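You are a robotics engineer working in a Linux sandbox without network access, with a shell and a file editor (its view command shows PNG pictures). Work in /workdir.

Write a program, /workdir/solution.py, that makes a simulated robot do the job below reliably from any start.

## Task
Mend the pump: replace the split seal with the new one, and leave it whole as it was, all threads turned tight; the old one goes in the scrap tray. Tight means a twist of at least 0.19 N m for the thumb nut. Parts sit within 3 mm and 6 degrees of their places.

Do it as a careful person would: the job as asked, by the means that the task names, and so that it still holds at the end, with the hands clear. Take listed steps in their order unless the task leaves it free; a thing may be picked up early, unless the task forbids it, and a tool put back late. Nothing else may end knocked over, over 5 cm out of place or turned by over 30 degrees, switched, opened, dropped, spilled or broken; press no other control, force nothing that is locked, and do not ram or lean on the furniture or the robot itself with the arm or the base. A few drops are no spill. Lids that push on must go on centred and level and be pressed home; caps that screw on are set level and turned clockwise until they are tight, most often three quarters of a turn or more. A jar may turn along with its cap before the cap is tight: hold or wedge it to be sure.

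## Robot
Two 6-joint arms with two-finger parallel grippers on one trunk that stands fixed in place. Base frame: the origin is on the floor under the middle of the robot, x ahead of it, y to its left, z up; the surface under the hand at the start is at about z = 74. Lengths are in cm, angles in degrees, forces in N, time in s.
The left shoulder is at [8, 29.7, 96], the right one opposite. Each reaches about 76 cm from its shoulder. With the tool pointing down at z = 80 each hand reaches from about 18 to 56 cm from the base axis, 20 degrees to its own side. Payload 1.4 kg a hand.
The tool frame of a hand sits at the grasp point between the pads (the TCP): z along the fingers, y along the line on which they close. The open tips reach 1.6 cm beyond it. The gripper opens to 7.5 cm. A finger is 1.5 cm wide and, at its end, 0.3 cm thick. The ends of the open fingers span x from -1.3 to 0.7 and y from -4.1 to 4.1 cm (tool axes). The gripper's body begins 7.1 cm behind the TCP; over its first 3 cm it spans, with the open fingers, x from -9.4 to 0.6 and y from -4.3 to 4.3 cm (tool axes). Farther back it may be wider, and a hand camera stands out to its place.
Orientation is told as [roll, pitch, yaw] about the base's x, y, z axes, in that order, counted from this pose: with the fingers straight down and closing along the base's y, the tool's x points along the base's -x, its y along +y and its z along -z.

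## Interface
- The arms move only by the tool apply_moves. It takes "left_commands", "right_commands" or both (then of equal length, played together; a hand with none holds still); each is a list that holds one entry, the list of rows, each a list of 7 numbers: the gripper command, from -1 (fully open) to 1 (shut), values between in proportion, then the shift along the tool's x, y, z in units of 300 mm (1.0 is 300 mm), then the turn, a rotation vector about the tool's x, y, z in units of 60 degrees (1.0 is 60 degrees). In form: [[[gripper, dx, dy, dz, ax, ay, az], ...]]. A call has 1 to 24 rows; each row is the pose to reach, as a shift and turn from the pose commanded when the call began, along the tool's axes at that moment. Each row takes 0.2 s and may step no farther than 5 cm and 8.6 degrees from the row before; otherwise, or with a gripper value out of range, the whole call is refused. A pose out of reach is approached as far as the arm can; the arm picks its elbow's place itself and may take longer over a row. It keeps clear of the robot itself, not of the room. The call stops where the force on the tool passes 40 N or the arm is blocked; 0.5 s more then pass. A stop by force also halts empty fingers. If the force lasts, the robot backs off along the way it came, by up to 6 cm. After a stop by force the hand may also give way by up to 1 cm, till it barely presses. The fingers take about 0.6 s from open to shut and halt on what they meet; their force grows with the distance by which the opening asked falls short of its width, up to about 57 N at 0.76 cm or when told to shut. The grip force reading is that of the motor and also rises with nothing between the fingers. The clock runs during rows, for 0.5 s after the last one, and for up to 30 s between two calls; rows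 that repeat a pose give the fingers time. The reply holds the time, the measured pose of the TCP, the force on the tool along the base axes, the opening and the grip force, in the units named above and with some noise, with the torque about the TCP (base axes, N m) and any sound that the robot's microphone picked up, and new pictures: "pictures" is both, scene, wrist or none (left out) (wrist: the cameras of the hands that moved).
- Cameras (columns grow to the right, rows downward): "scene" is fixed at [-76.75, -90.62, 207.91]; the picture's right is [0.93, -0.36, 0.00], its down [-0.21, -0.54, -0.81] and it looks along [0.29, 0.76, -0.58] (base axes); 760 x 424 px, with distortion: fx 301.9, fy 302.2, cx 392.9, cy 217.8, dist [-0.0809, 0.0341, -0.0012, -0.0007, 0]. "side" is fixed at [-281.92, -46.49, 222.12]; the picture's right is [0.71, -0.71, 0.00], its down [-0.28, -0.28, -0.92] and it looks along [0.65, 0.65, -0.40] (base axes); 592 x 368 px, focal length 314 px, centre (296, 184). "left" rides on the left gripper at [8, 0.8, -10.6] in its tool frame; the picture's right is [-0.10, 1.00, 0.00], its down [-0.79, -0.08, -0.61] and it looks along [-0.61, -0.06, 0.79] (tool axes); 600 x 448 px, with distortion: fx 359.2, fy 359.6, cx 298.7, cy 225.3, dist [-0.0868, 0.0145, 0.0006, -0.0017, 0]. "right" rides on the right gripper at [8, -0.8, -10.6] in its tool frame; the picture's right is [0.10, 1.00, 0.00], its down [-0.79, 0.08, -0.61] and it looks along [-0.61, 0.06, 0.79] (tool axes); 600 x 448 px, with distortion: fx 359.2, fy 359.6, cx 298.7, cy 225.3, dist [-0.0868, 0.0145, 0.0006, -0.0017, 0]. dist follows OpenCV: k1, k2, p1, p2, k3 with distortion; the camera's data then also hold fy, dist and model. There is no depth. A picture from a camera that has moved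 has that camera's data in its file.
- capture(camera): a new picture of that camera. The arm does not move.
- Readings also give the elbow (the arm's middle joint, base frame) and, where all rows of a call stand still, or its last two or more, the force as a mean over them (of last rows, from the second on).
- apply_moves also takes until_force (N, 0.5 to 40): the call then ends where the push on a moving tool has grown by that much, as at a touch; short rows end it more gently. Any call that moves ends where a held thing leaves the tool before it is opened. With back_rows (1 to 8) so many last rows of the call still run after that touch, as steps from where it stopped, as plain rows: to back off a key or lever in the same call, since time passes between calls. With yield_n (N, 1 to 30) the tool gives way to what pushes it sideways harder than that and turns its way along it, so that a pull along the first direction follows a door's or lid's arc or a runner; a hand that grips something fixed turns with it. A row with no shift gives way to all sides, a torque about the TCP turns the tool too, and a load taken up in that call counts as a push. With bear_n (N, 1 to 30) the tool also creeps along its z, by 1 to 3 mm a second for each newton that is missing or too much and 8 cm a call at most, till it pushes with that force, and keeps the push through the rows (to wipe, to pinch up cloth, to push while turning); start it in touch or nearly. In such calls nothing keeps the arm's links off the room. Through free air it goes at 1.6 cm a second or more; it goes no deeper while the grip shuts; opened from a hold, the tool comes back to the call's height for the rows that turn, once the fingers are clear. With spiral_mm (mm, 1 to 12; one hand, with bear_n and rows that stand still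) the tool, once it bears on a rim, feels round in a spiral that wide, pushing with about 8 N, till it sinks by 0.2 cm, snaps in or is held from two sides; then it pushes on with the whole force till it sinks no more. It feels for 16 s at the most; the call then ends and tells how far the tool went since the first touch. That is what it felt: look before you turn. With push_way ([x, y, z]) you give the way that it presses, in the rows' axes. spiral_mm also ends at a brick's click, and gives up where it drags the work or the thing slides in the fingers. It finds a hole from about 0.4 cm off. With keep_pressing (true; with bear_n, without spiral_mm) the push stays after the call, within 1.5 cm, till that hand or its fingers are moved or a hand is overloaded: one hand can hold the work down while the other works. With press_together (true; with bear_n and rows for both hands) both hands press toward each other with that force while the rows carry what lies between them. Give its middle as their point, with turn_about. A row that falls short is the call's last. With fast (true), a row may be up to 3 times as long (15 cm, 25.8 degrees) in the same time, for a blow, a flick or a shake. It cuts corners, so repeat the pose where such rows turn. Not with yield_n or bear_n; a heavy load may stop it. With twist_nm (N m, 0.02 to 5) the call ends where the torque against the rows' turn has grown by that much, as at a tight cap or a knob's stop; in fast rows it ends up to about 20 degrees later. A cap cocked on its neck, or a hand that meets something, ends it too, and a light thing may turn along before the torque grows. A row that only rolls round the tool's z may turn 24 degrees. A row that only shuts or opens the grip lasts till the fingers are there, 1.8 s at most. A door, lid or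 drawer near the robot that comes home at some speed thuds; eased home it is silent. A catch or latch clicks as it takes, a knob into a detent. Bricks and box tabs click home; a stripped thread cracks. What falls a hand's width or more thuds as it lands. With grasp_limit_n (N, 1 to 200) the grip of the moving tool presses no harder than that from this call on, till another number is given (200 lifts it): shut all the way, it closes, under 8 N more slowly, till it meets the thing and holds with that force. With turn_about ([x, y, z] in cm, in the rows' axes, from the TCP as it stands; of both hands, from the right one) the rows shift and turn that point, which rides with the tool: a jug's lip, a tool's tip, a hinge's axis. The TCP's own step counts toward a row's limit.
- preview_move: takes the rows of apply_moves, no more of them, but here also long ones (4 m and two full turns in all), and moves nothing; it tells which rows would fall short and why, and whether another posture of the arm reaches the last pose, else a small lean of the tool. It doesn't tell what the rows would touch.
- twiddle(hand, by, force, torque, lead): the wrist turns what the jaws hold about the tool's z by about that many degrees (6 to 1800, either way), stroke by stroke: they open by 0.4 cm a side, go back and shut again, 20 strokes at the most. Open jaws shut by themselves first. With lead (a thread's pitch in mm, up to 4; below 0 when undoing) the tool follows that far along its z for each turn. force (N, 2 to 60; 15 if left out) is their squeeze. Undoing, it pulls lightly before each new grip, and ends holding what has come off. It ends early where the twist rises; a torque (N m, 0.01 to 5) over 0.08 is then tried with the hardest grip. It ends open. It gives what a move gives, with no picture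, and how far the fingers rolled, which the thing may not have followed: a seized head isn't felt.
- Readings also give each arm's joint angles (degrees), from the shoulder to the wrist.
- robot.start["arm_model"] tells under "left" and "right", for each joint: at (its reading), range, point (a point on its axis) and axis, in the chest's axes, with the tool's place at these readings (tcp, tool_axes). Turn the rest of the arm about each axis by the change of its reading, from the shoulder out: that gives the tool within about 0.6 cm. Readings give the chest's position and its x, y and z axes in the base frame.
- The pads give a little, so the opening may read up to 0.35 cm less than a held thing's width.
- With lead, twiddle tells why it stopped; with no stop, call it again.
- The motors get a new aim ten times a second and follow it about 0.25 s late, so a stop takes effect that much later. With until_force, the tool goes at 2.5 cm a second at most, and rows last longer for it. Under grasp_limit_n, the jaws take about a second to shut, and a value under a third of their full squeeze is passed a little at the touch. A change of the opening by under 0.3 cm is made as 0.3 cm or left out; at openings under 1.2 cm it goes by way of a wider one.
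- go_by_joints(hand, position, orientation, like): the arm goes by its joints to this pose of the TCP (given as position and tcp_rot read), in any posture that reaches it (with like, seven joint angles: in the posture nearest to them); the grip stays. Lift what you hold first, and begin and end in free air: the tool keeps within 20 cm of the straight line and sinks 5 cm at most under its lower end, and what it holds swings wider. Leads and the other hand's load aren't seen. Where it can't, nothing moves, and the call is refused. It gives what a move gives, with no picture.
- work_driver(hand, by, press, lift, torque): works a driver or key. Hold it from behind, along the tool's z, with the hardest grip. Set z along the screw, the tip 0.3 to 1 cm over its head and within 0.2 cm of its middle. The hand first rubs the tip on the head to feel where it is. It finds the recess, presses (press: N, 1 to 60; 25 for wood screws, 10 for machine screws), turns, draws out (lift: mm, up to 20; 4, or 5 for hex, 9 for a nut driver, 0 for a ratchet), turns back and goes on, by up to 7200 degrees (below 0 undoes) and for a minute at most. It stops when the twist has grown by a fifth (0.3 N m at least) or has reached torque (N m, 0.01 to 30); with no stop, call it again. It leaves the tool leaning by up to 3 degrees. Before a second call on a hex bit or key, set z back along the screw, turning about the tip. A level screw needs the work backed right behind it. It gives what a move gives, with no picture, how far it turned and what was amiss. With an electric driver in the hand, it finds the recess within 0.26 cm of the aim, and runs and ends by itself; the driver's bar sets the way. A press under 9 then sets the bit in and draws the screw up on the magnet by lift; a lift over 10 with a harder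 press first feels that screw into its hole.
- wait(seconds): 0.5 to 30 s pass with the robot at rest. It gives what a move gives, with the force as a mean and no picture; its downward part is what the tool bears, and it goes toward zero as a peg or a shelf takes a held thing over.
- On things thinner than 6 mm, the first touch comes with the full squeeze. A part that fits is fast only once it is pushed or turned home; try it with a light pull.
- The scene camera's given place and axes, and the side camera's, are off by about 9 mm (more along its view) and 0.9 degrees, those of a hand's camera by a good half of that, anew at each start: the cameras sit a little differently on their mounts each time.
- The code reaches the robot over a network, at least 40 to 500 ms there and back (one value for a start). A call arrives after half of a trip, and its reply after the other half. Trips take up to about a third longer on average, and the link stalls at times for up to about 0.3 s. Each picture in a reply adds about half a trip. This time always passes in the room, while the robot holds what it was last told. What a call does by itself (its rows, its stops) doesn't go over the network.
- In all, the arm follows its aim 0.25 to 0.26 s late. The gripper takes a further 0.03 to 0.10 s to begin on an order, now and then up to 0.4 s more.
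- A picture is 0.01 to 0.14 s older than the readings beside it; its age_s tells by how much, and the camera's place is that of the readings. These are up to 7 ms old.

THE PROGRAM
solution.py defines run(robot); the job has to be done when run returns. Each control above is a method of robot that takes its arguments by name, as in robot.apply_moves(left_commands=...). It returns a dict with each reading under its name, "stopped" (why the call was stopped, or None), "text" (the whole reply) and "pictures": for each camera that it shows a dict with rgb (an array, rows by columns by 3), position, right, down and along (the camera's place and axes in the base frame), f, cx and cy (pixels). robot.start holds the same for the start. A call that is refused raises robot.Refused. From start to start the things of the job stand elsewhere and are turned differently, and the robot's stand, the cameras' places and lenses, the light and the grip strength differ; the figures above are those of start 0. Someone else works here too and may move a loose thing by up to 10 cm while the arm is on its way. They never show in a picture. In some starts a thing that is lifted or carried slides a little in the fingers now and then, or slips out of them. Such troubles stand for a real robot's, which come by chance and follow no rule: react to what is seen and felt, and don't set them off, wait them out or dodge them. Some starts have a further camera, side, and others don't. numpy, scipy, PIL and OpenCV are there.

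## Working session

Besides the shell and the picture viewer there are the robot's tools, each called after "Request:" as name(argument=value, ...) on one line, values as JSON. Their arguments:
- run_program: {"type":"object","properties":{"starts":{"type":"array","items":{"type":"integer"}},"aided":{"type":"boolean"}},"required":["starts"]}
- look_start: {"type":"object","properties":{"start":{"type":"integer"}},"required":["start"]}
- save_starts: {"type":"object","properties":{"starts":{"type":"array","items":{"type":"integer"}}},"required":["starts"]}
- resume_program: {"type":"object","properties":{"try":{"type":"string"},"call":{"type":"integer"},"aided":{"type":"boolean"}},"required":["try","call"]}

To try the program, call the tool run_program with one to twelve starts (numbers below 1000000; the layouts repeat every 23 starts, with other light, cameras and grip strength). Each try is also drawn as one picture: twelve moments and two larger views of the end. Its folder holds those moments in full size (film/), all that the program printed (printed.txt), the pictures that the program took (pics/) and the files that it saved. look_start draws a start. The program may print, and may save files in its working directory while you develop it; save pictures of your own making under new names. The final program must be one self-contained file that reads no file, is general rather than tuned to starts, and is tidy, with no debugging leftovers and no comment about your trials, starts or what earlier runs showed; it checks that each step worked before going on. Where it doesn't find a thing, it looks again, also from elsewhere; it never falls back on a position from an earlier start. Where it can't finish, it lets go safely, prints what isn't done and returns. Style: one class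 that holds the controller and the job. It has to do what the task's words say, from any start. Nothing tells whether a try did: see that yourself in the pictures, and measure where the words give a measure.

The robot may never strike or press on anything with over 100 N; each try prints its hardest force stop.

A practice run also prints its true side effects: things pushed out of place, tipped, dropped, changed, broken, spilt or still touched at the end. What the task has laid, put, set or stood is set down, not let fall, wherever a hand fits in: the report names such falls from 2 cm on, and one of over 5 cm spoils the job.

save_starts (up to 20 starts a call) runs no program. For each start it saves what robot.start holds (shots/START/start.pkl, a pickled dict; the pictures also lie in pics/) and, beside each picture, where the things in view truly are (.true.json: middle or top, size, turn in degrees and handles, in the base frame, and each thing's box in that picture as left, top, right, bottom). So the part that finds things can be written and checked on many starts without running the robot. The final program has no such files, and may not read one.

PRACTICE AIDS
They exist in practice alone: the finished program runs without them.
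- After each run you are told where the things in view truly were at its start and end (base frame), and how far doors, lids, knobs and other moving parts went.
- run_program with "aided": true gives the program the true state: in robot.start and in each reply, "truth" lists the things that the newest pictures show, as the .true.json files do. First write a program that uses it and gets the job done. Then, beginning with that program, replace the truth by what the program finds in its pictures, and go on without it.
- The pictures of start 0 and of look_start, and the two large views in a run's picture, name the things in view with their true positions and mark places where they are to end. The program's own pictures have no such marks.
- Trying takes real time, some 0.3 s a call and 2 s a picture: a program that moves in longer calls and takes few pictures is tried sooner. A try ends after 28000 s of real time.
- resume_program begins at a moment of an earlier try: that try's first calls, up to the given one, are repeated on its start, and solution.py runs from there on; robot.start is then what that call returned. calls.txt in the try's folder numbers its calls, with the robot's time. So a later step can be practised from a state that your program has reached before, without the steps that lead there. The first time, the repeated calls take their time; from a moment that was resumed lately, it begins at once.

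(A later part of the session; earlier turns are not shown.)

```bash
cd /workdir && cat dev/p2_ctl.py
```

```text
# ---------------------------------------------------------------- the job

WORKPLACE = (41.0, 12.0, 74.8)  # where the search for the pump begins, at the height of the board
BOARD = np.array([16.0, 34.0])  # from the pump to the board's edges; the leaflet rises behind the far one
OPEN = 7.5
PITCH, THREAD = 0.125, 0.75  # a nut's rise in one turn, and until it is free
TIGHT = 0.38  # N m as read, of which about 0.05 is the wrist's friction
STROKE = 1.8  # how far the piston may rise before the cylinder comes along
SPIGOT_TOP, ROD_TOP = 5.0, 15.4
TILT = 20  # of the fingers from the vertical, so that the gripper's body clears the pump
SEAL_HOLD = 4.85  # the opening that holds a seal and leaves it nearly round
SEAL_TILT, SEAL_Y = 22.5, -0.5  # with this tilt and the pads this far ahead the hand passes both studs
PAD = np.array([-0.1, 0, 0.95])  # the middle of the pads' ends, in the tool frame
TIP = np.array([0.55, 0, 1.58])  # the fingers' lowest corner
ELBOW_UP = np.array([0, 30, 90, 50, 90, 0.0])


class Setback(Exception):
    """A step went wrong in a way that another attempt may mend."""


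def make_part(name, shape, seat=(0, 0, 0), width=0.0, pad=0.0, spot=(0, 0), weight=0.0, colour=None, place='pump'):
    """A part that is width wide where the pads take it, pad above its foot, and is laid aside near spot.

    Its place is 'pump' (seated), 'loose' (on the pump, not seated), 'hand', 'board', 'tray' or None (unknown).
    """
    return Record(name=name, shape=shape, seat=frame(seat), pose=frame(seat), width=width, pad=pad, spot=spot,
                  weight=weight, colour=colour, place=place)


def waypoint(angles, opening=None, push=0.0):
    """Joint angles, the jaws' opening, and an upward force through the pads (N)."""
    return Record(angles=angles, opening=opening, push=push)


def grasp_at(point, yaw, tilt=TILT):
    return frame(point, attitude(yaw, tilt)) @ frame(-PAD)


class PumpMender:
    """Drives the arms, keeps track of where the hands and the parts are, and mends the pump."""

    def __init__(self, robot):
        self.robot, self.readings = robot, robot.start
        self.arms = {name: self.make_arm(name) for name in ('left', 'right')}
        self.arm = self.arms['right']
        self.bench, self.jolts = frame(WORKPLACE), 0
        self.nuts = [make_part(f'{name} nut', NUT, (0, side * STUD_Y, 12.6), 2.6, 1.1, (-9, 24 + 3 * side))
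                     for name, side in (('left', 1), ('right', -1))]
        self.yoke = make_part('yoke', YOKE, (0, 0, 11.6), 3.3, 1.0, (1, 17), 0.4)
        self.barrel = make_part('cylinder', BARREL, (0, 0, 4.2), 1.2, 10.1, (-8, 13), 2.8)
        self.old_seal = make_part('old seal', SEAL, (0, 0, 3.2), 5.1, 0.95, (-10, -8), colour='orange')
        self.new_seal = make_part('new seal', SEAL, (0, 0, 3.2), 5.1, 0.95, (-2, -14), colour='blue', place=None)
        self.tray = make_part('scrap tray', TRAY, colour='red', place=None)
        self.parts = [*self.nuts, self.yoke, self.barrel, self.old_seal, self.new_seal, self.tray]

    def make_arm(self, name):
        model, chest = self.readings['arm_model'][name], np.array(self.readings['chest position'])
        axes = np.array(model['axis'])[JOINTS]
        tool = frame(chest + model['tcp'], Rotation.from_matrix(np.transpose(model['tool_axes'])).as_matrix())
        chain = Record(at=np.array(model['at'])[JOINTS], range=np.array(model['range'])[JOINTS], tool=tool,
                       points=chest + np.array(model['point'])[JOINTS], axes=axes / norm(axes, axis=1)[:, None])
        chain.range[2, 0] = 20  # the elbow is kept bent
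        arm = Record(name=name, chain=chain, angles=chain.at, load=np.zeros(6), doubt=np.full(6, 0.2), travel=0.0,
                     sightings=[], opening=OPEN, held=None, grip=None, match=0.0, burden=0.0)
        self.update(arm)
        arm.command = arm.angles
        arm.given_mount = arm.mount = inv(arm.read) @ picture_pose(self.readings['pictures'][name])
        return arm

    # ------------------------------------------------------------ where the hand is

    def update(self, arm):
        """Takes in the newest readings of an arm."""
        roll, pitch, yaw = self.readings[f'{arm.name}_tcp_rot']
        read = frame(self.readings[f'{arm.name}_position'], attitude(yaw, -pitch, roll))
        angles, _ = inverse(arm.chain, read, np.array(self.readings[f'{arm.name}_joint angles'])[JOINTS], -20)
        arm.travel += norm(angles - arm.angles)
        arm.read, arm.angles, arm.width = read, angles, self.readings[f'{arm.name}_gripper_width']

    def error_sources(self, arm, angles):
        """How each lasting error (bench, joint zeros, camera mount) at its usual size shifts the tool."""
        tool, jacobian = forward(arm.chain, angles)
        return np.hstack([lever(tool[:3, 3] - self.bench[:3, 3]) * (1, 1, 0.5, 0.2, 0.2, 2),
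                          jacobian * (0.5, 0.7, 0.7, 2, 2, 2), 0.4 * lever((0, 0, 0), tool[:3, :3])[:, 3:]])

    def error(self, arm, angles):
        """The step from the read to the true tool pose and its covariance, in the base frame.

        It is a regression on the sightings of the pump, in which near postures and recent ones count most.
        The pump stands loose, so each jolt may have slid it a little, and the bench frame with it.
        """
        older = sorted(arm.sightings[:-2], key=lambda s: norm(s.angles - angles) + 0.01 * (arm.travel - s.travel))
        known = arm.sightings[-2:] + older[:12]
        jolts = np.array([self.jolts, *(s.jolts for s in known)])
        postures = np.array([angles, *(s.angles for s in known)])
        travels = np.array([arm.travel + norm(angles - arm.angles), *(s.travel for s in known)])
        sources = np.vstack([self.error_sources(arm, angles), *(s.sources for s in known)])
        near = np.exp(-0.5 * (norm(postures[:, None] - postures, axis=2) / 25) ** 2)
        recent = np.exp(-np.abs(travels[:, None] - travels) / 8)
        slides = sources[:, [0, 1, 5]] * (0.06, 0.06, 0.3)
        cov = (sources @ sources.T + slides @ slides.T * np.kron(np.minimum.outer(jolts, jolts), np.ones((6, 6)))
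               + np.kron(near, spread(0.12, 0.12, 0.12, 0.35, 0.35, 0.35))
               + np.kron(recent, spread(0.05, 0.05, 0.05, 0.15, 0.15, 0.15)))
        if not known:
            return np.zeros(6), cov
        gain = np.linalg.solve(cov[6:, 6:] + block_diag(*(s.noise for s in known)), cov[6:, :6]).T
        return gain @ np.concatenate([s.step for s in known]), cov[:6, :6] - gain @ cov[6:, :6]

    def tool(self):
        """The true pose of the working hand."""
        return inv(self.bench) @ nudged(self.arm.read, self.error(self.arm, self.arm.angles)[0])

    def pad(self):
        return carry(self.tool(), PAD)

    def held_pose(self):
        return self.tool() @ self.arm.grip

    def aim(self, goal, exact=True):
        """The joint angles that have to be read for the hand to truly be at goal."""
        arm, goal = self.arm, self.bench @ goal
        angles, _ = inverse(arm.chain, goal, ELBOW_UP, 1.5)
        angles, miss = inverse(arm.chain, nudged(goal, -self.error(arm, angles)[0]), angles, 1.5)
        if norm(miss[:3]) > 0.6 and exact or norm(miss[:3]) > 3 or norm(miss[3:]) > (8 if exact else 25):
            raise Setback('a pose is out of reach')
        return angles

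    def reaches(self, goal, arm=None):
        arm, goal = arm or self.arm, self.bench @ goal
        angles, miss = inverse(arm.chain, goal, ELBOW_UP, 5)
        if norm(miss) < 10:
            angles, miss = inverse(arm.chain, nudged(goal, -self.error(arm, angles)[0]), angles, 5)
        off_trunk = norm(carry(goal, [(8, 0, -10.6), (-4.4, 0, -22)])[:, :2], axis=1).min()  # camera and wrist
        return norm(miss) < 0.1 and 28 < angles[2] < 137 and off_trunk > 26

    def bearing(self, point, arm=None):
        """The heading from an arm's shoulder to a point."""
        x, y = point[:2] - carry(inv(self.bench), (arm or self.arm).chain.points[0])[:2]
        return np.degrees(np.arctan2(y, x))

    # ------------------------------------------------------------ moving

    def follow(self, path, touching=False, **options):
        """Plays a path of waypoints with the working arm and tells whether it got through.

        A joint stays put until its command is a dead band away from it, so the command leads each joint by
        that much the way it is to go. The joints are springs, so a push is made by leading them further.
        """
        arm, longest = self.arm, (14, 25) if options.get('fast') else (4.8, 8.4)
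        target = arm.angles + arm.load
        lead, run, rows = np.zeros(6), np.zeros(6), []
        last = start = forward(arm.chain, arm.command)[0]
        for point in path:
            tool, jacobian = forward(arm.chain, point.angles)
            rise = (lever(tool[:3, :3] @ PAD) @ jacobian)[2]
            arm.load = np.degrees(rise) / 100 * (point.push + arm.burden) / STIFFNESS
            change, target = point.angles + arm.load - target, point.angles + arm.load
            run = np.where(np.abs(change) > 0.02, np.where(run * change > 0, run, 0) + change, run)
            lead = np.clip(lead + 14 * change, -1, 1)
            arm.command = np.clip(target + lead * dead_band(arm.chain, point.angles), *arm.chain.range.T)
            arm.opening = arm.opening if point.opening is None else point.opening
            step = gap(forward(arm.chain, arm.command)[0], last)
            count = 1 + int(max(norm(step[:3]) / longest[0], norm(step[3:]) / longest[1]))
            for _ in range(count):
                last = nudged(last, step / count)
                rows.append((last, arm.opening))
        before = arm.angles
        for first in range(0, len(rows), 24):
            shifts = [(gap(inv(start) @ pose, np.eye(4)), opening) for pose, opening in rows[first:first + 24]]
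            if not self.send([[1 - 2 * opening / OPEN, *(shift / (30, 30, 30, 60, 60, 60)).round(6).tolist()]
                              for shift, opening in shifts], options):
                return False
            start = rows[first:first + 24][-1][0]
        arm.doubt = arm.doubt + 3e-4 * norm(arm.angles - before)
        if not touching:
            self.learn_sag(run)
        return True

    def send(self, rows, options):
        """Makes one call. An early end is a setback, unless the fingers merely came off what they had touched."""
        arm = self.arm
        try:
            self.readings = self.robot.apply_moves(**{f'{arm.name}_commands': [rows]}, pictures='none', **options)
            reason = self.readings['stopped'] or 'out of reach' in self.readings['text'] and 'a pose was out of reach'
        except self.robot.Refused as refusal:
            reason = f'a move was refused: {refusal}'
        self.update(arm)
        if reason:
            arm.command, arm.load, arm.doubt = arm.angles, np.zeros(6), np.ones(6)
            self.jolts += 4
        if arm.held and arm.width < 0.75 * arm.held.width:
            self.lose_held()
        if reason and (arm.held or 'left the tool' not in reason):
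            raise Setback(reason)
        return not reason

    def lose_held(self):
        arm, part = self.arm, self.arm.held
        part.pose, part.place, arm.held, arm.burden = self.held_pose(), None, None, 0.0
        raise Setback(f'the {part.name} slipped out of the fingers')

    def learn_sag(self, run):
        """In free air a joint that has just run far lies a dead band behind its command; the rest is sag."""
        arm = self.arm
        band, sliding = dead_band(arm.chain, arm.angles), np.abs(run) > 1
        slack, gain = arm.command - arm.load - arm.angles, sliding * arm.doubt / (arm.doubt + 0.04)
        slack = slack - gain * (slack - np.sign(run) * band)
        arm.command = arm.angles + arm.load + np.clip(slack, -band - 0.5, band + 0.5)
        arm.doubt = (1 - gain) * arm.doubt

    def move(self, *goals, pace=3.0, touching=False, **how):
        """Goes through the goals in straight lines, by pace cm a row; all but the last may be missed a little."""
        chain, path, angles = self.arm.chain, [], self.arm.angles
        for goal in goals:
            last, end = forward(chain, angles)[0], forward(chain, self.aim(goal, goal is goals[-1]))[0]
            step = 2 * gap(between(last, end, 0.5), last)
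            count = 1 + int(max(norm(step[:3]) / pace, norm(step[3:]) / min(7, 5 * pace)))
            for k in range(1, count + 1):
                angles, _ = inverse(chain, between(last, end, k / count), angles, 1.5)
                path.append(waypoint(angles, **how))
        if not self.follow(path + path[-1:], touching):
            self.move(goals[-1], pace=pace, touching=touching, **how)

    def rise(self, height, pace=1.5, touching=False):
        """Lifts the hand straight up, or as nearly as it reaches."""
        angles = self.aim(raised(self.tool(), height), False)
        read = forward(self.arm.chain, angles)[0]
        self.move(inv(self.bench) @ nudged(read, self.error(self.arm, angles)[0]), pace=pace, touching=touching)

    def press(self, goal, force):
        """Pushes down on what the hand touches at goal."""
        self.follow([waypoint(self.aim(goal), push=-force)] * 3, touching=True)

    def flow(self, point):
        """How each joint shifts a point of the tool and turns the tool, for a degree."""
        tool, jacobian = forward(self.arm.chain, self.arm.angles)
        return lever((0, 0, 0), self.bench[:3, :3].T) @ lever(tool[:3, :3] @ point) @ jacobian

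    def by_shoulder(self, rise, point=PAD):
        """Joint angles that raise a point of the tool. One joint alone follows a known arc, whatever its friction."""
        return self.arm.angles + np.eye(6)[1] * rise / self.flow(point)[2, 1]

    def by_wrist(self, shift, turn=0.0, point=PAD):
        """Joint angles that shift a point of the tool sideways and turn it. The wrist makes the finest steps."""
        return self.arm.angles + np.r_[0, 0, 0, np.linalg.solve(self.flow(point)[[0, 1, 5], 3:], np.r_[shift, turn])]

    def trim(self, angles):
        """Makes a fine step in free air; what the joints miss it by is put down to sag."""
        self.follow([waypoint(angles)] * 2, touching=True)
        self.arm.command = self.arm.command - np.clip(0.5 * (angles - self.arm.angles), -0.3, 0.3)

    def set_jaws(self, opening):
        self.follow([waypoint(self.arm.angles, opening)] * 2, touching=True)

    def travel(self, goal, **how):
        """Goes to a pose over whatever stands in the way."""
        here, arm = self.tool(), self.arm
        points = hand_points(max(arm.width, how.get('opening', 0)))
        if arm.held:
            points = np.vstack([points, carry(arm.grip, footprint(arm.held.shape))])
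        step = 2 * gap(between(here, goal, 0.5), here)
        if norm(step[:2]) < 1.2 and norm(step[3:]) < 8:
            return self.move(goal, pace=2, **how)
        shares = np.linspace(0, 1, 3 + int(norm(step[:2]) + norm(step[3:]) / 4))[1:-1]
        obstacles = BLOCK + self.shapes('pump', 'loose', 'board')
        top = max(here[2, 3], goal[2, 3])
        for height in [None, *np.arange(top, top + 20, 1.5)]:
            start, end = (pose if height is None else raised(pose, height - pose[2, 3]) for pose in (here, goal))
            swept = np.vstack([carry(between(start, end, share), points) for share in shares])
            if min(clearance(swept, solid) for solid in obstacles) > 1.5:
                break
        return self.move(*([] if height is None else [start, end]), goal, pace=4, **how)

    def park(self):
        """Lifts the working hand and draws it back to its own side."""
        side = 1 if self.arm.name == 'left' else -1
        self.travel(inv(self.bench) @ frame((27, 37 * side, 99), attitude(0, 10)))

    def use(self, arm):
        if arm is not self.arm:
            self.park()
            self.arm = arm
            self.find_pump()

    # ------------------------------------------------------------ seeing

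    def shapes(self, *places, but=None):
        return [solid for part in self.parts if part.place in places and part is not but
                for solid in placed(part.shape, part.pose)]

    def shape_of(self, part):
        """A part's shape; the jaws narrow a seal along its y."""
        squashed = part is self.arm.held and part.shape is SEAL and self.arm.width < 5.02
        return placed(SEAL, np.diag([1, self.arm.width / 5.2, 1, 1])) if squashed else part.shape

    def held_shape(self):
        return placed(self.shape_of(self.arm.held), self.held_pose()) if self.arm.held else []

    def others(self, part):
        """Everything that may hide a part."""
        held = [] if part is self.arm.held else self.held_shape()
        return BLOCK + self.shapes('pump', 'loose', 'board', but=part) + held

    def snapshot(self):
        """Takes a picture. The first good one with open jaws tells where the camera sits on the hand."""
        arm = self.arm
        view = make_view(self.robot.capture(camera=arm.name)['pictures'][arm.name])
        if arm.mount is arm.given_mount:
            mount, quality = fit_mount(view, arm.given_mount, arm.width)
            arm.mount = mount if quality > 0.7 else arm.mount
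        mask_hand(view, arm.mount, arm.width)
        view.pose = self.tool() @ arm.mount
        return view

    def look(self, at_pump=False):
        """Takes a picture and, where it shows the pump, learns from it where the hand truly is."""
        view = self.snapshot()
        if self.register(view) or not at_pump:
            return view
        self.jolts += 10
        if not self.register(view, 6):
            # Under load the arm bends and the pump tips, which holds for this picture only.
            fit = self.fit_shape(view, BLOCK + self.shapes('pump'), np.eye(4), spread(0.4, 0.4, 0.3, 2, 2, 2),
                                 self.shapes('loose', 'board') + self.held_shape())
            self.note('strained', np.r_[gap(fit.pose, np.eye(4)), fit.quality])
            if fit.quality < 0.35:
                raise Setback('the pump is not where it was')
            view.pose = inv(fit.pose) @ view.pose
        return view

    def register(self, view, doubt=2):
        """Fits the pump's model to a picture and keeps the result as a sighting."""
        arm, tool = self.arm, self.bench @ self.tool()
        shape, others = BLOCK + self.shapes('pump'), self.shapes('loose', 'board') + self.held_shape()
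        prior = doubt * self.error(arm, arm.angles)[1]
        fit = fit_edges(view, lambda eye: seen_edges(shape, eye, others),
                        lambda step: inv(nudged(tool, step) @ arm.mount) @ self.bench, prior)
        if fit.count < 150 or fit.quality < 0.38:
            return False
        noise = inv(inv(fit.cov) - 0.99 * inv(prior))
        step = gap(nudged(tool, noise @ inv(fit.cov) @ fit.step), arm.read)
        arm.sightings.append(Record(angles=arm.angles, travel=arm.travel, jolts=self.jolts, step=step, noise=noise,
                                    sources=self.error_sources(arm, arm.angles)))
        view.pose = self.tool() @ arm.mount
        return True

    def fit_shape(self, view, shape, pose, prior, others=(), face=None):
        """Fits a shape near pose; the fit gets the pose found. face is the colour of a seal's upper face."""
        def trust(step):
            if face is None:
                return 1.0
            points = carry(nudged(pose, step) @ shape[0].at, contour(2.2, 1.0)[:, :3])
            for solid in others:
                points = points[~hidden(points, view.pose[:3, 3], solid)]
            return min(1.0, colour_share(view, face, points) / 0.8)

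        near = placed(others, inv(pose))
        fit = fit_edges(view, lambda eye: seen_edges(shape, eye, near),
                        lambda step: inv(view.pose) @ nudged(pose, step), prior, trust)
        fit.pose = nudged(pose, fit.step)
        return fit

    def fit_part(self, view, part, pose, prior):
        face = part.colour if part.shape is SEAL else None
        return self.fit_shape(view, self.shape_of(part), pose, prior, self.others(part), face)

    def with_stroke(self, rise):
        """How the cylinder hangs below the hand if the held piston has risen that far in it."""
        grip = self.arm.grip
        return grip @ frame((0, 0, carry(inv(grip), PAD)[2] - self.barrel.pad - rise))

    def look_at_held(self, at_pump=False):
        """Looks how the held part sits in the fingers and returns its pose."""
        def fit_near(grip, *sigmas):
            pose = tool @ grip
            about_pads = lever(pose[:3, 3] - carry(tool, PAD), tool[:3, :3])
            return self.fit_part(view, part, pose, about_pads @ spread(*sigmas) @ about_pads.T)

        view, arm, part = self.look(at_pump), self.arm, self.arm.held
        tool = view.pose @ inv(arm.mount)
        fit = fit_near(arm.grip, 0.12, 0.08, 0.12, 1.5, 2.5, 1.5)
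        if part is self.barrel:
            fit = max(fit, *(fit_near(self.with_stroke(rise), 0.12, 0.08, 0.25, 1.5, 2.5, 1.5)
                             for rise in np.linspace(0, STROKE, 4)), key=lambda fit: fit.quality)
        if fit.quality < arm.match - 0.08:
            for turn in (0, -20, 20, -40, 40) if part.shape is SEAL else (0, -15, 15):
                other = fit_near(frame(PAD, rot((0, turn, 0))) @ frame(-PAD) @ arm.grip, 0.5, 0.1, 0.5, 2, 7, 2)
                fit = other if other.quality > fit.quality + 0.06 else fit
        if part.shape is SEAL and fit.quality < 0.2:
            self.lose_held()
        if fit.quality > 0.3:
            arm.grip, arm.match = inv(tool) @ fit.pose, (arm.match + fit.quality) / 2
        self.note('held', np.r_[gap(tool @ arm.grip, np.eye(4)), fit.quality])
        return tool @ arm.grip

    def height_on_pump(self, part, height, doubt=0.25):
        """Looks how high a part sits on its stud or spigot, expecting it at about height. A seal may lie cocked."""
        view, is_seal = self.look(True), part.shape is SEAL
        guess, prior = frame((*part.seat[:2, 3], height)), spread(0.08, 0.08, doubt, *[2 + 3 * is_seal] * 2, 1)
        guesses = [guess] + [raised(guess, rise) @ frame(axes=rot((tilt, 0, 0))) for rise, tilt in
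                             ((0, 10), (0, -10), (-0.6, 0), (-0.6, 10), (-0.6, -10), (-1.2, 0)) if is_seal]
        fit = max((self.fit_part(view, part, pose, prior) for pose in guesses), key=lambda fit: fit.quality)
        self.note(part.name, np.r_[gap(fit.pose, np.eye(4)), fit.quality])
        if fit.quality > 0.35 + 0.1 * is_seal:
            part.pose = fit.pose if is_seal else raised(guess, fit.step[2])
        else:
            part.place = None
            if not self.spot_on_pump(part, view):
                raise Setback(f'the {part.name} is not seen on the pump')
        return part.pose[2, 3]

    def locate(self, part, view, doubt):
        """Looks for a part on the board, about doubt from where it was."""
        fit = self.fit_part(view, part, part.pose, spread(doubt, doubt, min(doubt, 0.4), 0.7, 0.7, 10 * doubt))
        self.note('locate ' + part.name, np.r_[gap(fit.pose, np.eye(4)), fit.quality, fit.count])
        if fit.quality < 0.38 or fit.count < 25:
            part.place = None
            raise Setback(f'the {part.name} is not where it was')
        part.pose = frame(fit.pose[:3, 3], rot((0, 0, yaw_of(fit.pose))))

    def views_of(self, point):
        """Takes pictures of a point from several sides, and then of the rest of the board."""
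        rest = sorted(np.mgrid[-8:9:16, -24:25:16].reshape(2, -1).T, key=lambda other: norm(other - point[:2]))
        sides = [(point, turn) for turn in (0, -45, 45, -80)] + [(other, turn) for turn in (0, -50) for other in rest]
        for target, turn in sides:
            yaw = self.bearing(target) + turn
            poses = (grasp_at((*target[:2], 22) - back * ahead(yaw), yaw) for back in (11, 17, 23))
            pose = next(filter(self.reaches, poses), None)
            if pose is not None:
                self.travel(pose, **({} if self.arm.held else {'opening': OPEN}))
                yield self.snapshot()

    def find_pump(self):
        """Looks for the pump and, unless it stands where it stood, sets the bench frame by it."""
        known = any(arm.sightings for arm in self.arms.values())
        shape = BLOCK + self.shapes('pump')
        colour = next((part.colour for part in self.parts if part.colour and part.place == 'pump'), None)
        for count, view in enumerate(self.views_of(np.zeros(2))):
            if self.arm.mount is self.arm.given_mount and count < 3:
                continue
            if known and self.register(view, 5):
                return
            poses = places_by_colour(view, colour, 3.8, (0, -10, 10)) if colour and count < 3 else \
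                places_by_edges(view, shape, (0, -12, 12, -24, 24), [])
            fits = [self.fit_shape(view, shape, pose, spread(1, 1, 0.7, 2, 2, 3)) for pose in poses]
            best = max((fit for fit in fits if fit.count > 250), key=lambda fit: fit.quality, default=None)
            self.note('pump', np.r_[gap(best.pose, np.eye(4)), best.quality, best.count] if best else [])
            if best and best.quality > 0.48:
                shift = frame(carry(best.pose, (0, 0, 4)) * (1, 1, 0), rot((0, 0, yaw_of(best.pose))))
                self.bench = self.bench @ shift
                for part in self.parts:
                    if part.place not in ('pump', 'loose'):
                        part.pose = inv(shift) @ part.pose
                if self.register(view):
                    return
        raise Setback('the pump was not found')

    def find(self, part):
        """Looks for a part, first where it was seen last. What looks like it is checked from another side."""
        for view in self.views_of(part.pose[:2, 3]):
            self.register(view)
            if self.spot_on_pump(part, view):
                return
            if self.spot_on_board(part, view):
                for other in islice(self.views_of(part.pose[:2, 3]), 8):
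                    if norm(other.pose[:3, 3] - view.pose[:3, 3]) > 6 and part.place:
                        self.register(other)
                        with suppress(Setback):
                            return self.locate(part, other, 0.8)
                        part.place = 'board'
                part.place = None
        raise Setback(f'the {part.name} was not found')

    def spot_on_board(self, part, view):
        others = self.others(part)
        yaws = range(0, 180, 12) if part is self.yoke else (0, 30, 60, 90, 120, 150) if part is self.tray else [0]
        poses = places_by_colour(view, part.colour, part.shape[0].ends[1] / 2, yaws) if part.colour else \
            places_by_edges(view, part.shape, yaws, others)
        fits = [self.fit_part(view, part, pose, spread(0.8, 0.8, 0.5, 1, 1, 8)) for pose in poses
                if all(np.abs(pose[:2, 3]) < BOARD + 6) and min(clearance(pose[None, :3, 3], s) for s in others) > 0.8]
        best = max((fit for fit in fits if fit.count > 50), key=lambda fit: fit.quality, default=None)
        self.note('spot ' + part.name, np.r_[gap(best.pose, np.eye(4)), best.quality, best.count] if best else [])
        if best and best.quality > 0.48:
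            part.pose, part.place = frame(best.pose[:3, 3], rot((0, 0, yaw_of(best.pose)))), 'board'
        return part.place is not None

    def spot_on_pump(self, part, view):
        """Looks whether a lost part has dropped onto its stud or spigot; a seal may lie askew across the spigot."""
        near = part.shape is SEAL or norm(part.pose[:2, 3] - part.seat[:2, 3]) < 4
        if part is self.tray or not near or part is self.new_seal and self.old_seal.place in ('pump', 'loose'):
            return False
        fits = [self.fit_part(view, part, raised(part.seat, rise), spread(0.1, 0.1, 0.4, 3, 3, 1))
                for rise in (0, 0.8, 1.6, 2.4)]
        for aside, tilt in ((0.2, 20), (1.2, 29)) if part.shape is SEAL else ():
            middles = [frame(aside * ahead(yaw) + (0, 0, 4.9), rot(tilt * ahead(yaw + 90))) for yaw in range(0, 360, 45)]
            fits += [self.fit_part(view, part, middle @ frame((0, 0, -0.5)), spread(0.35, 0.35, 0.3, 8, 8, 1))
                     for middle in middles]
        best = max(fits, key=lambda fit: fit.quality * (fit.count > 60))
        self.note('on pump ' + part.name, np.r_[gap(best.pose, np.eye(4)), best.quality, best.count])
        if best.quality > 0.5 and best.count > 60:
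            part.pose, part.place = best.pose, 'loose'
        return part.place is not None
```

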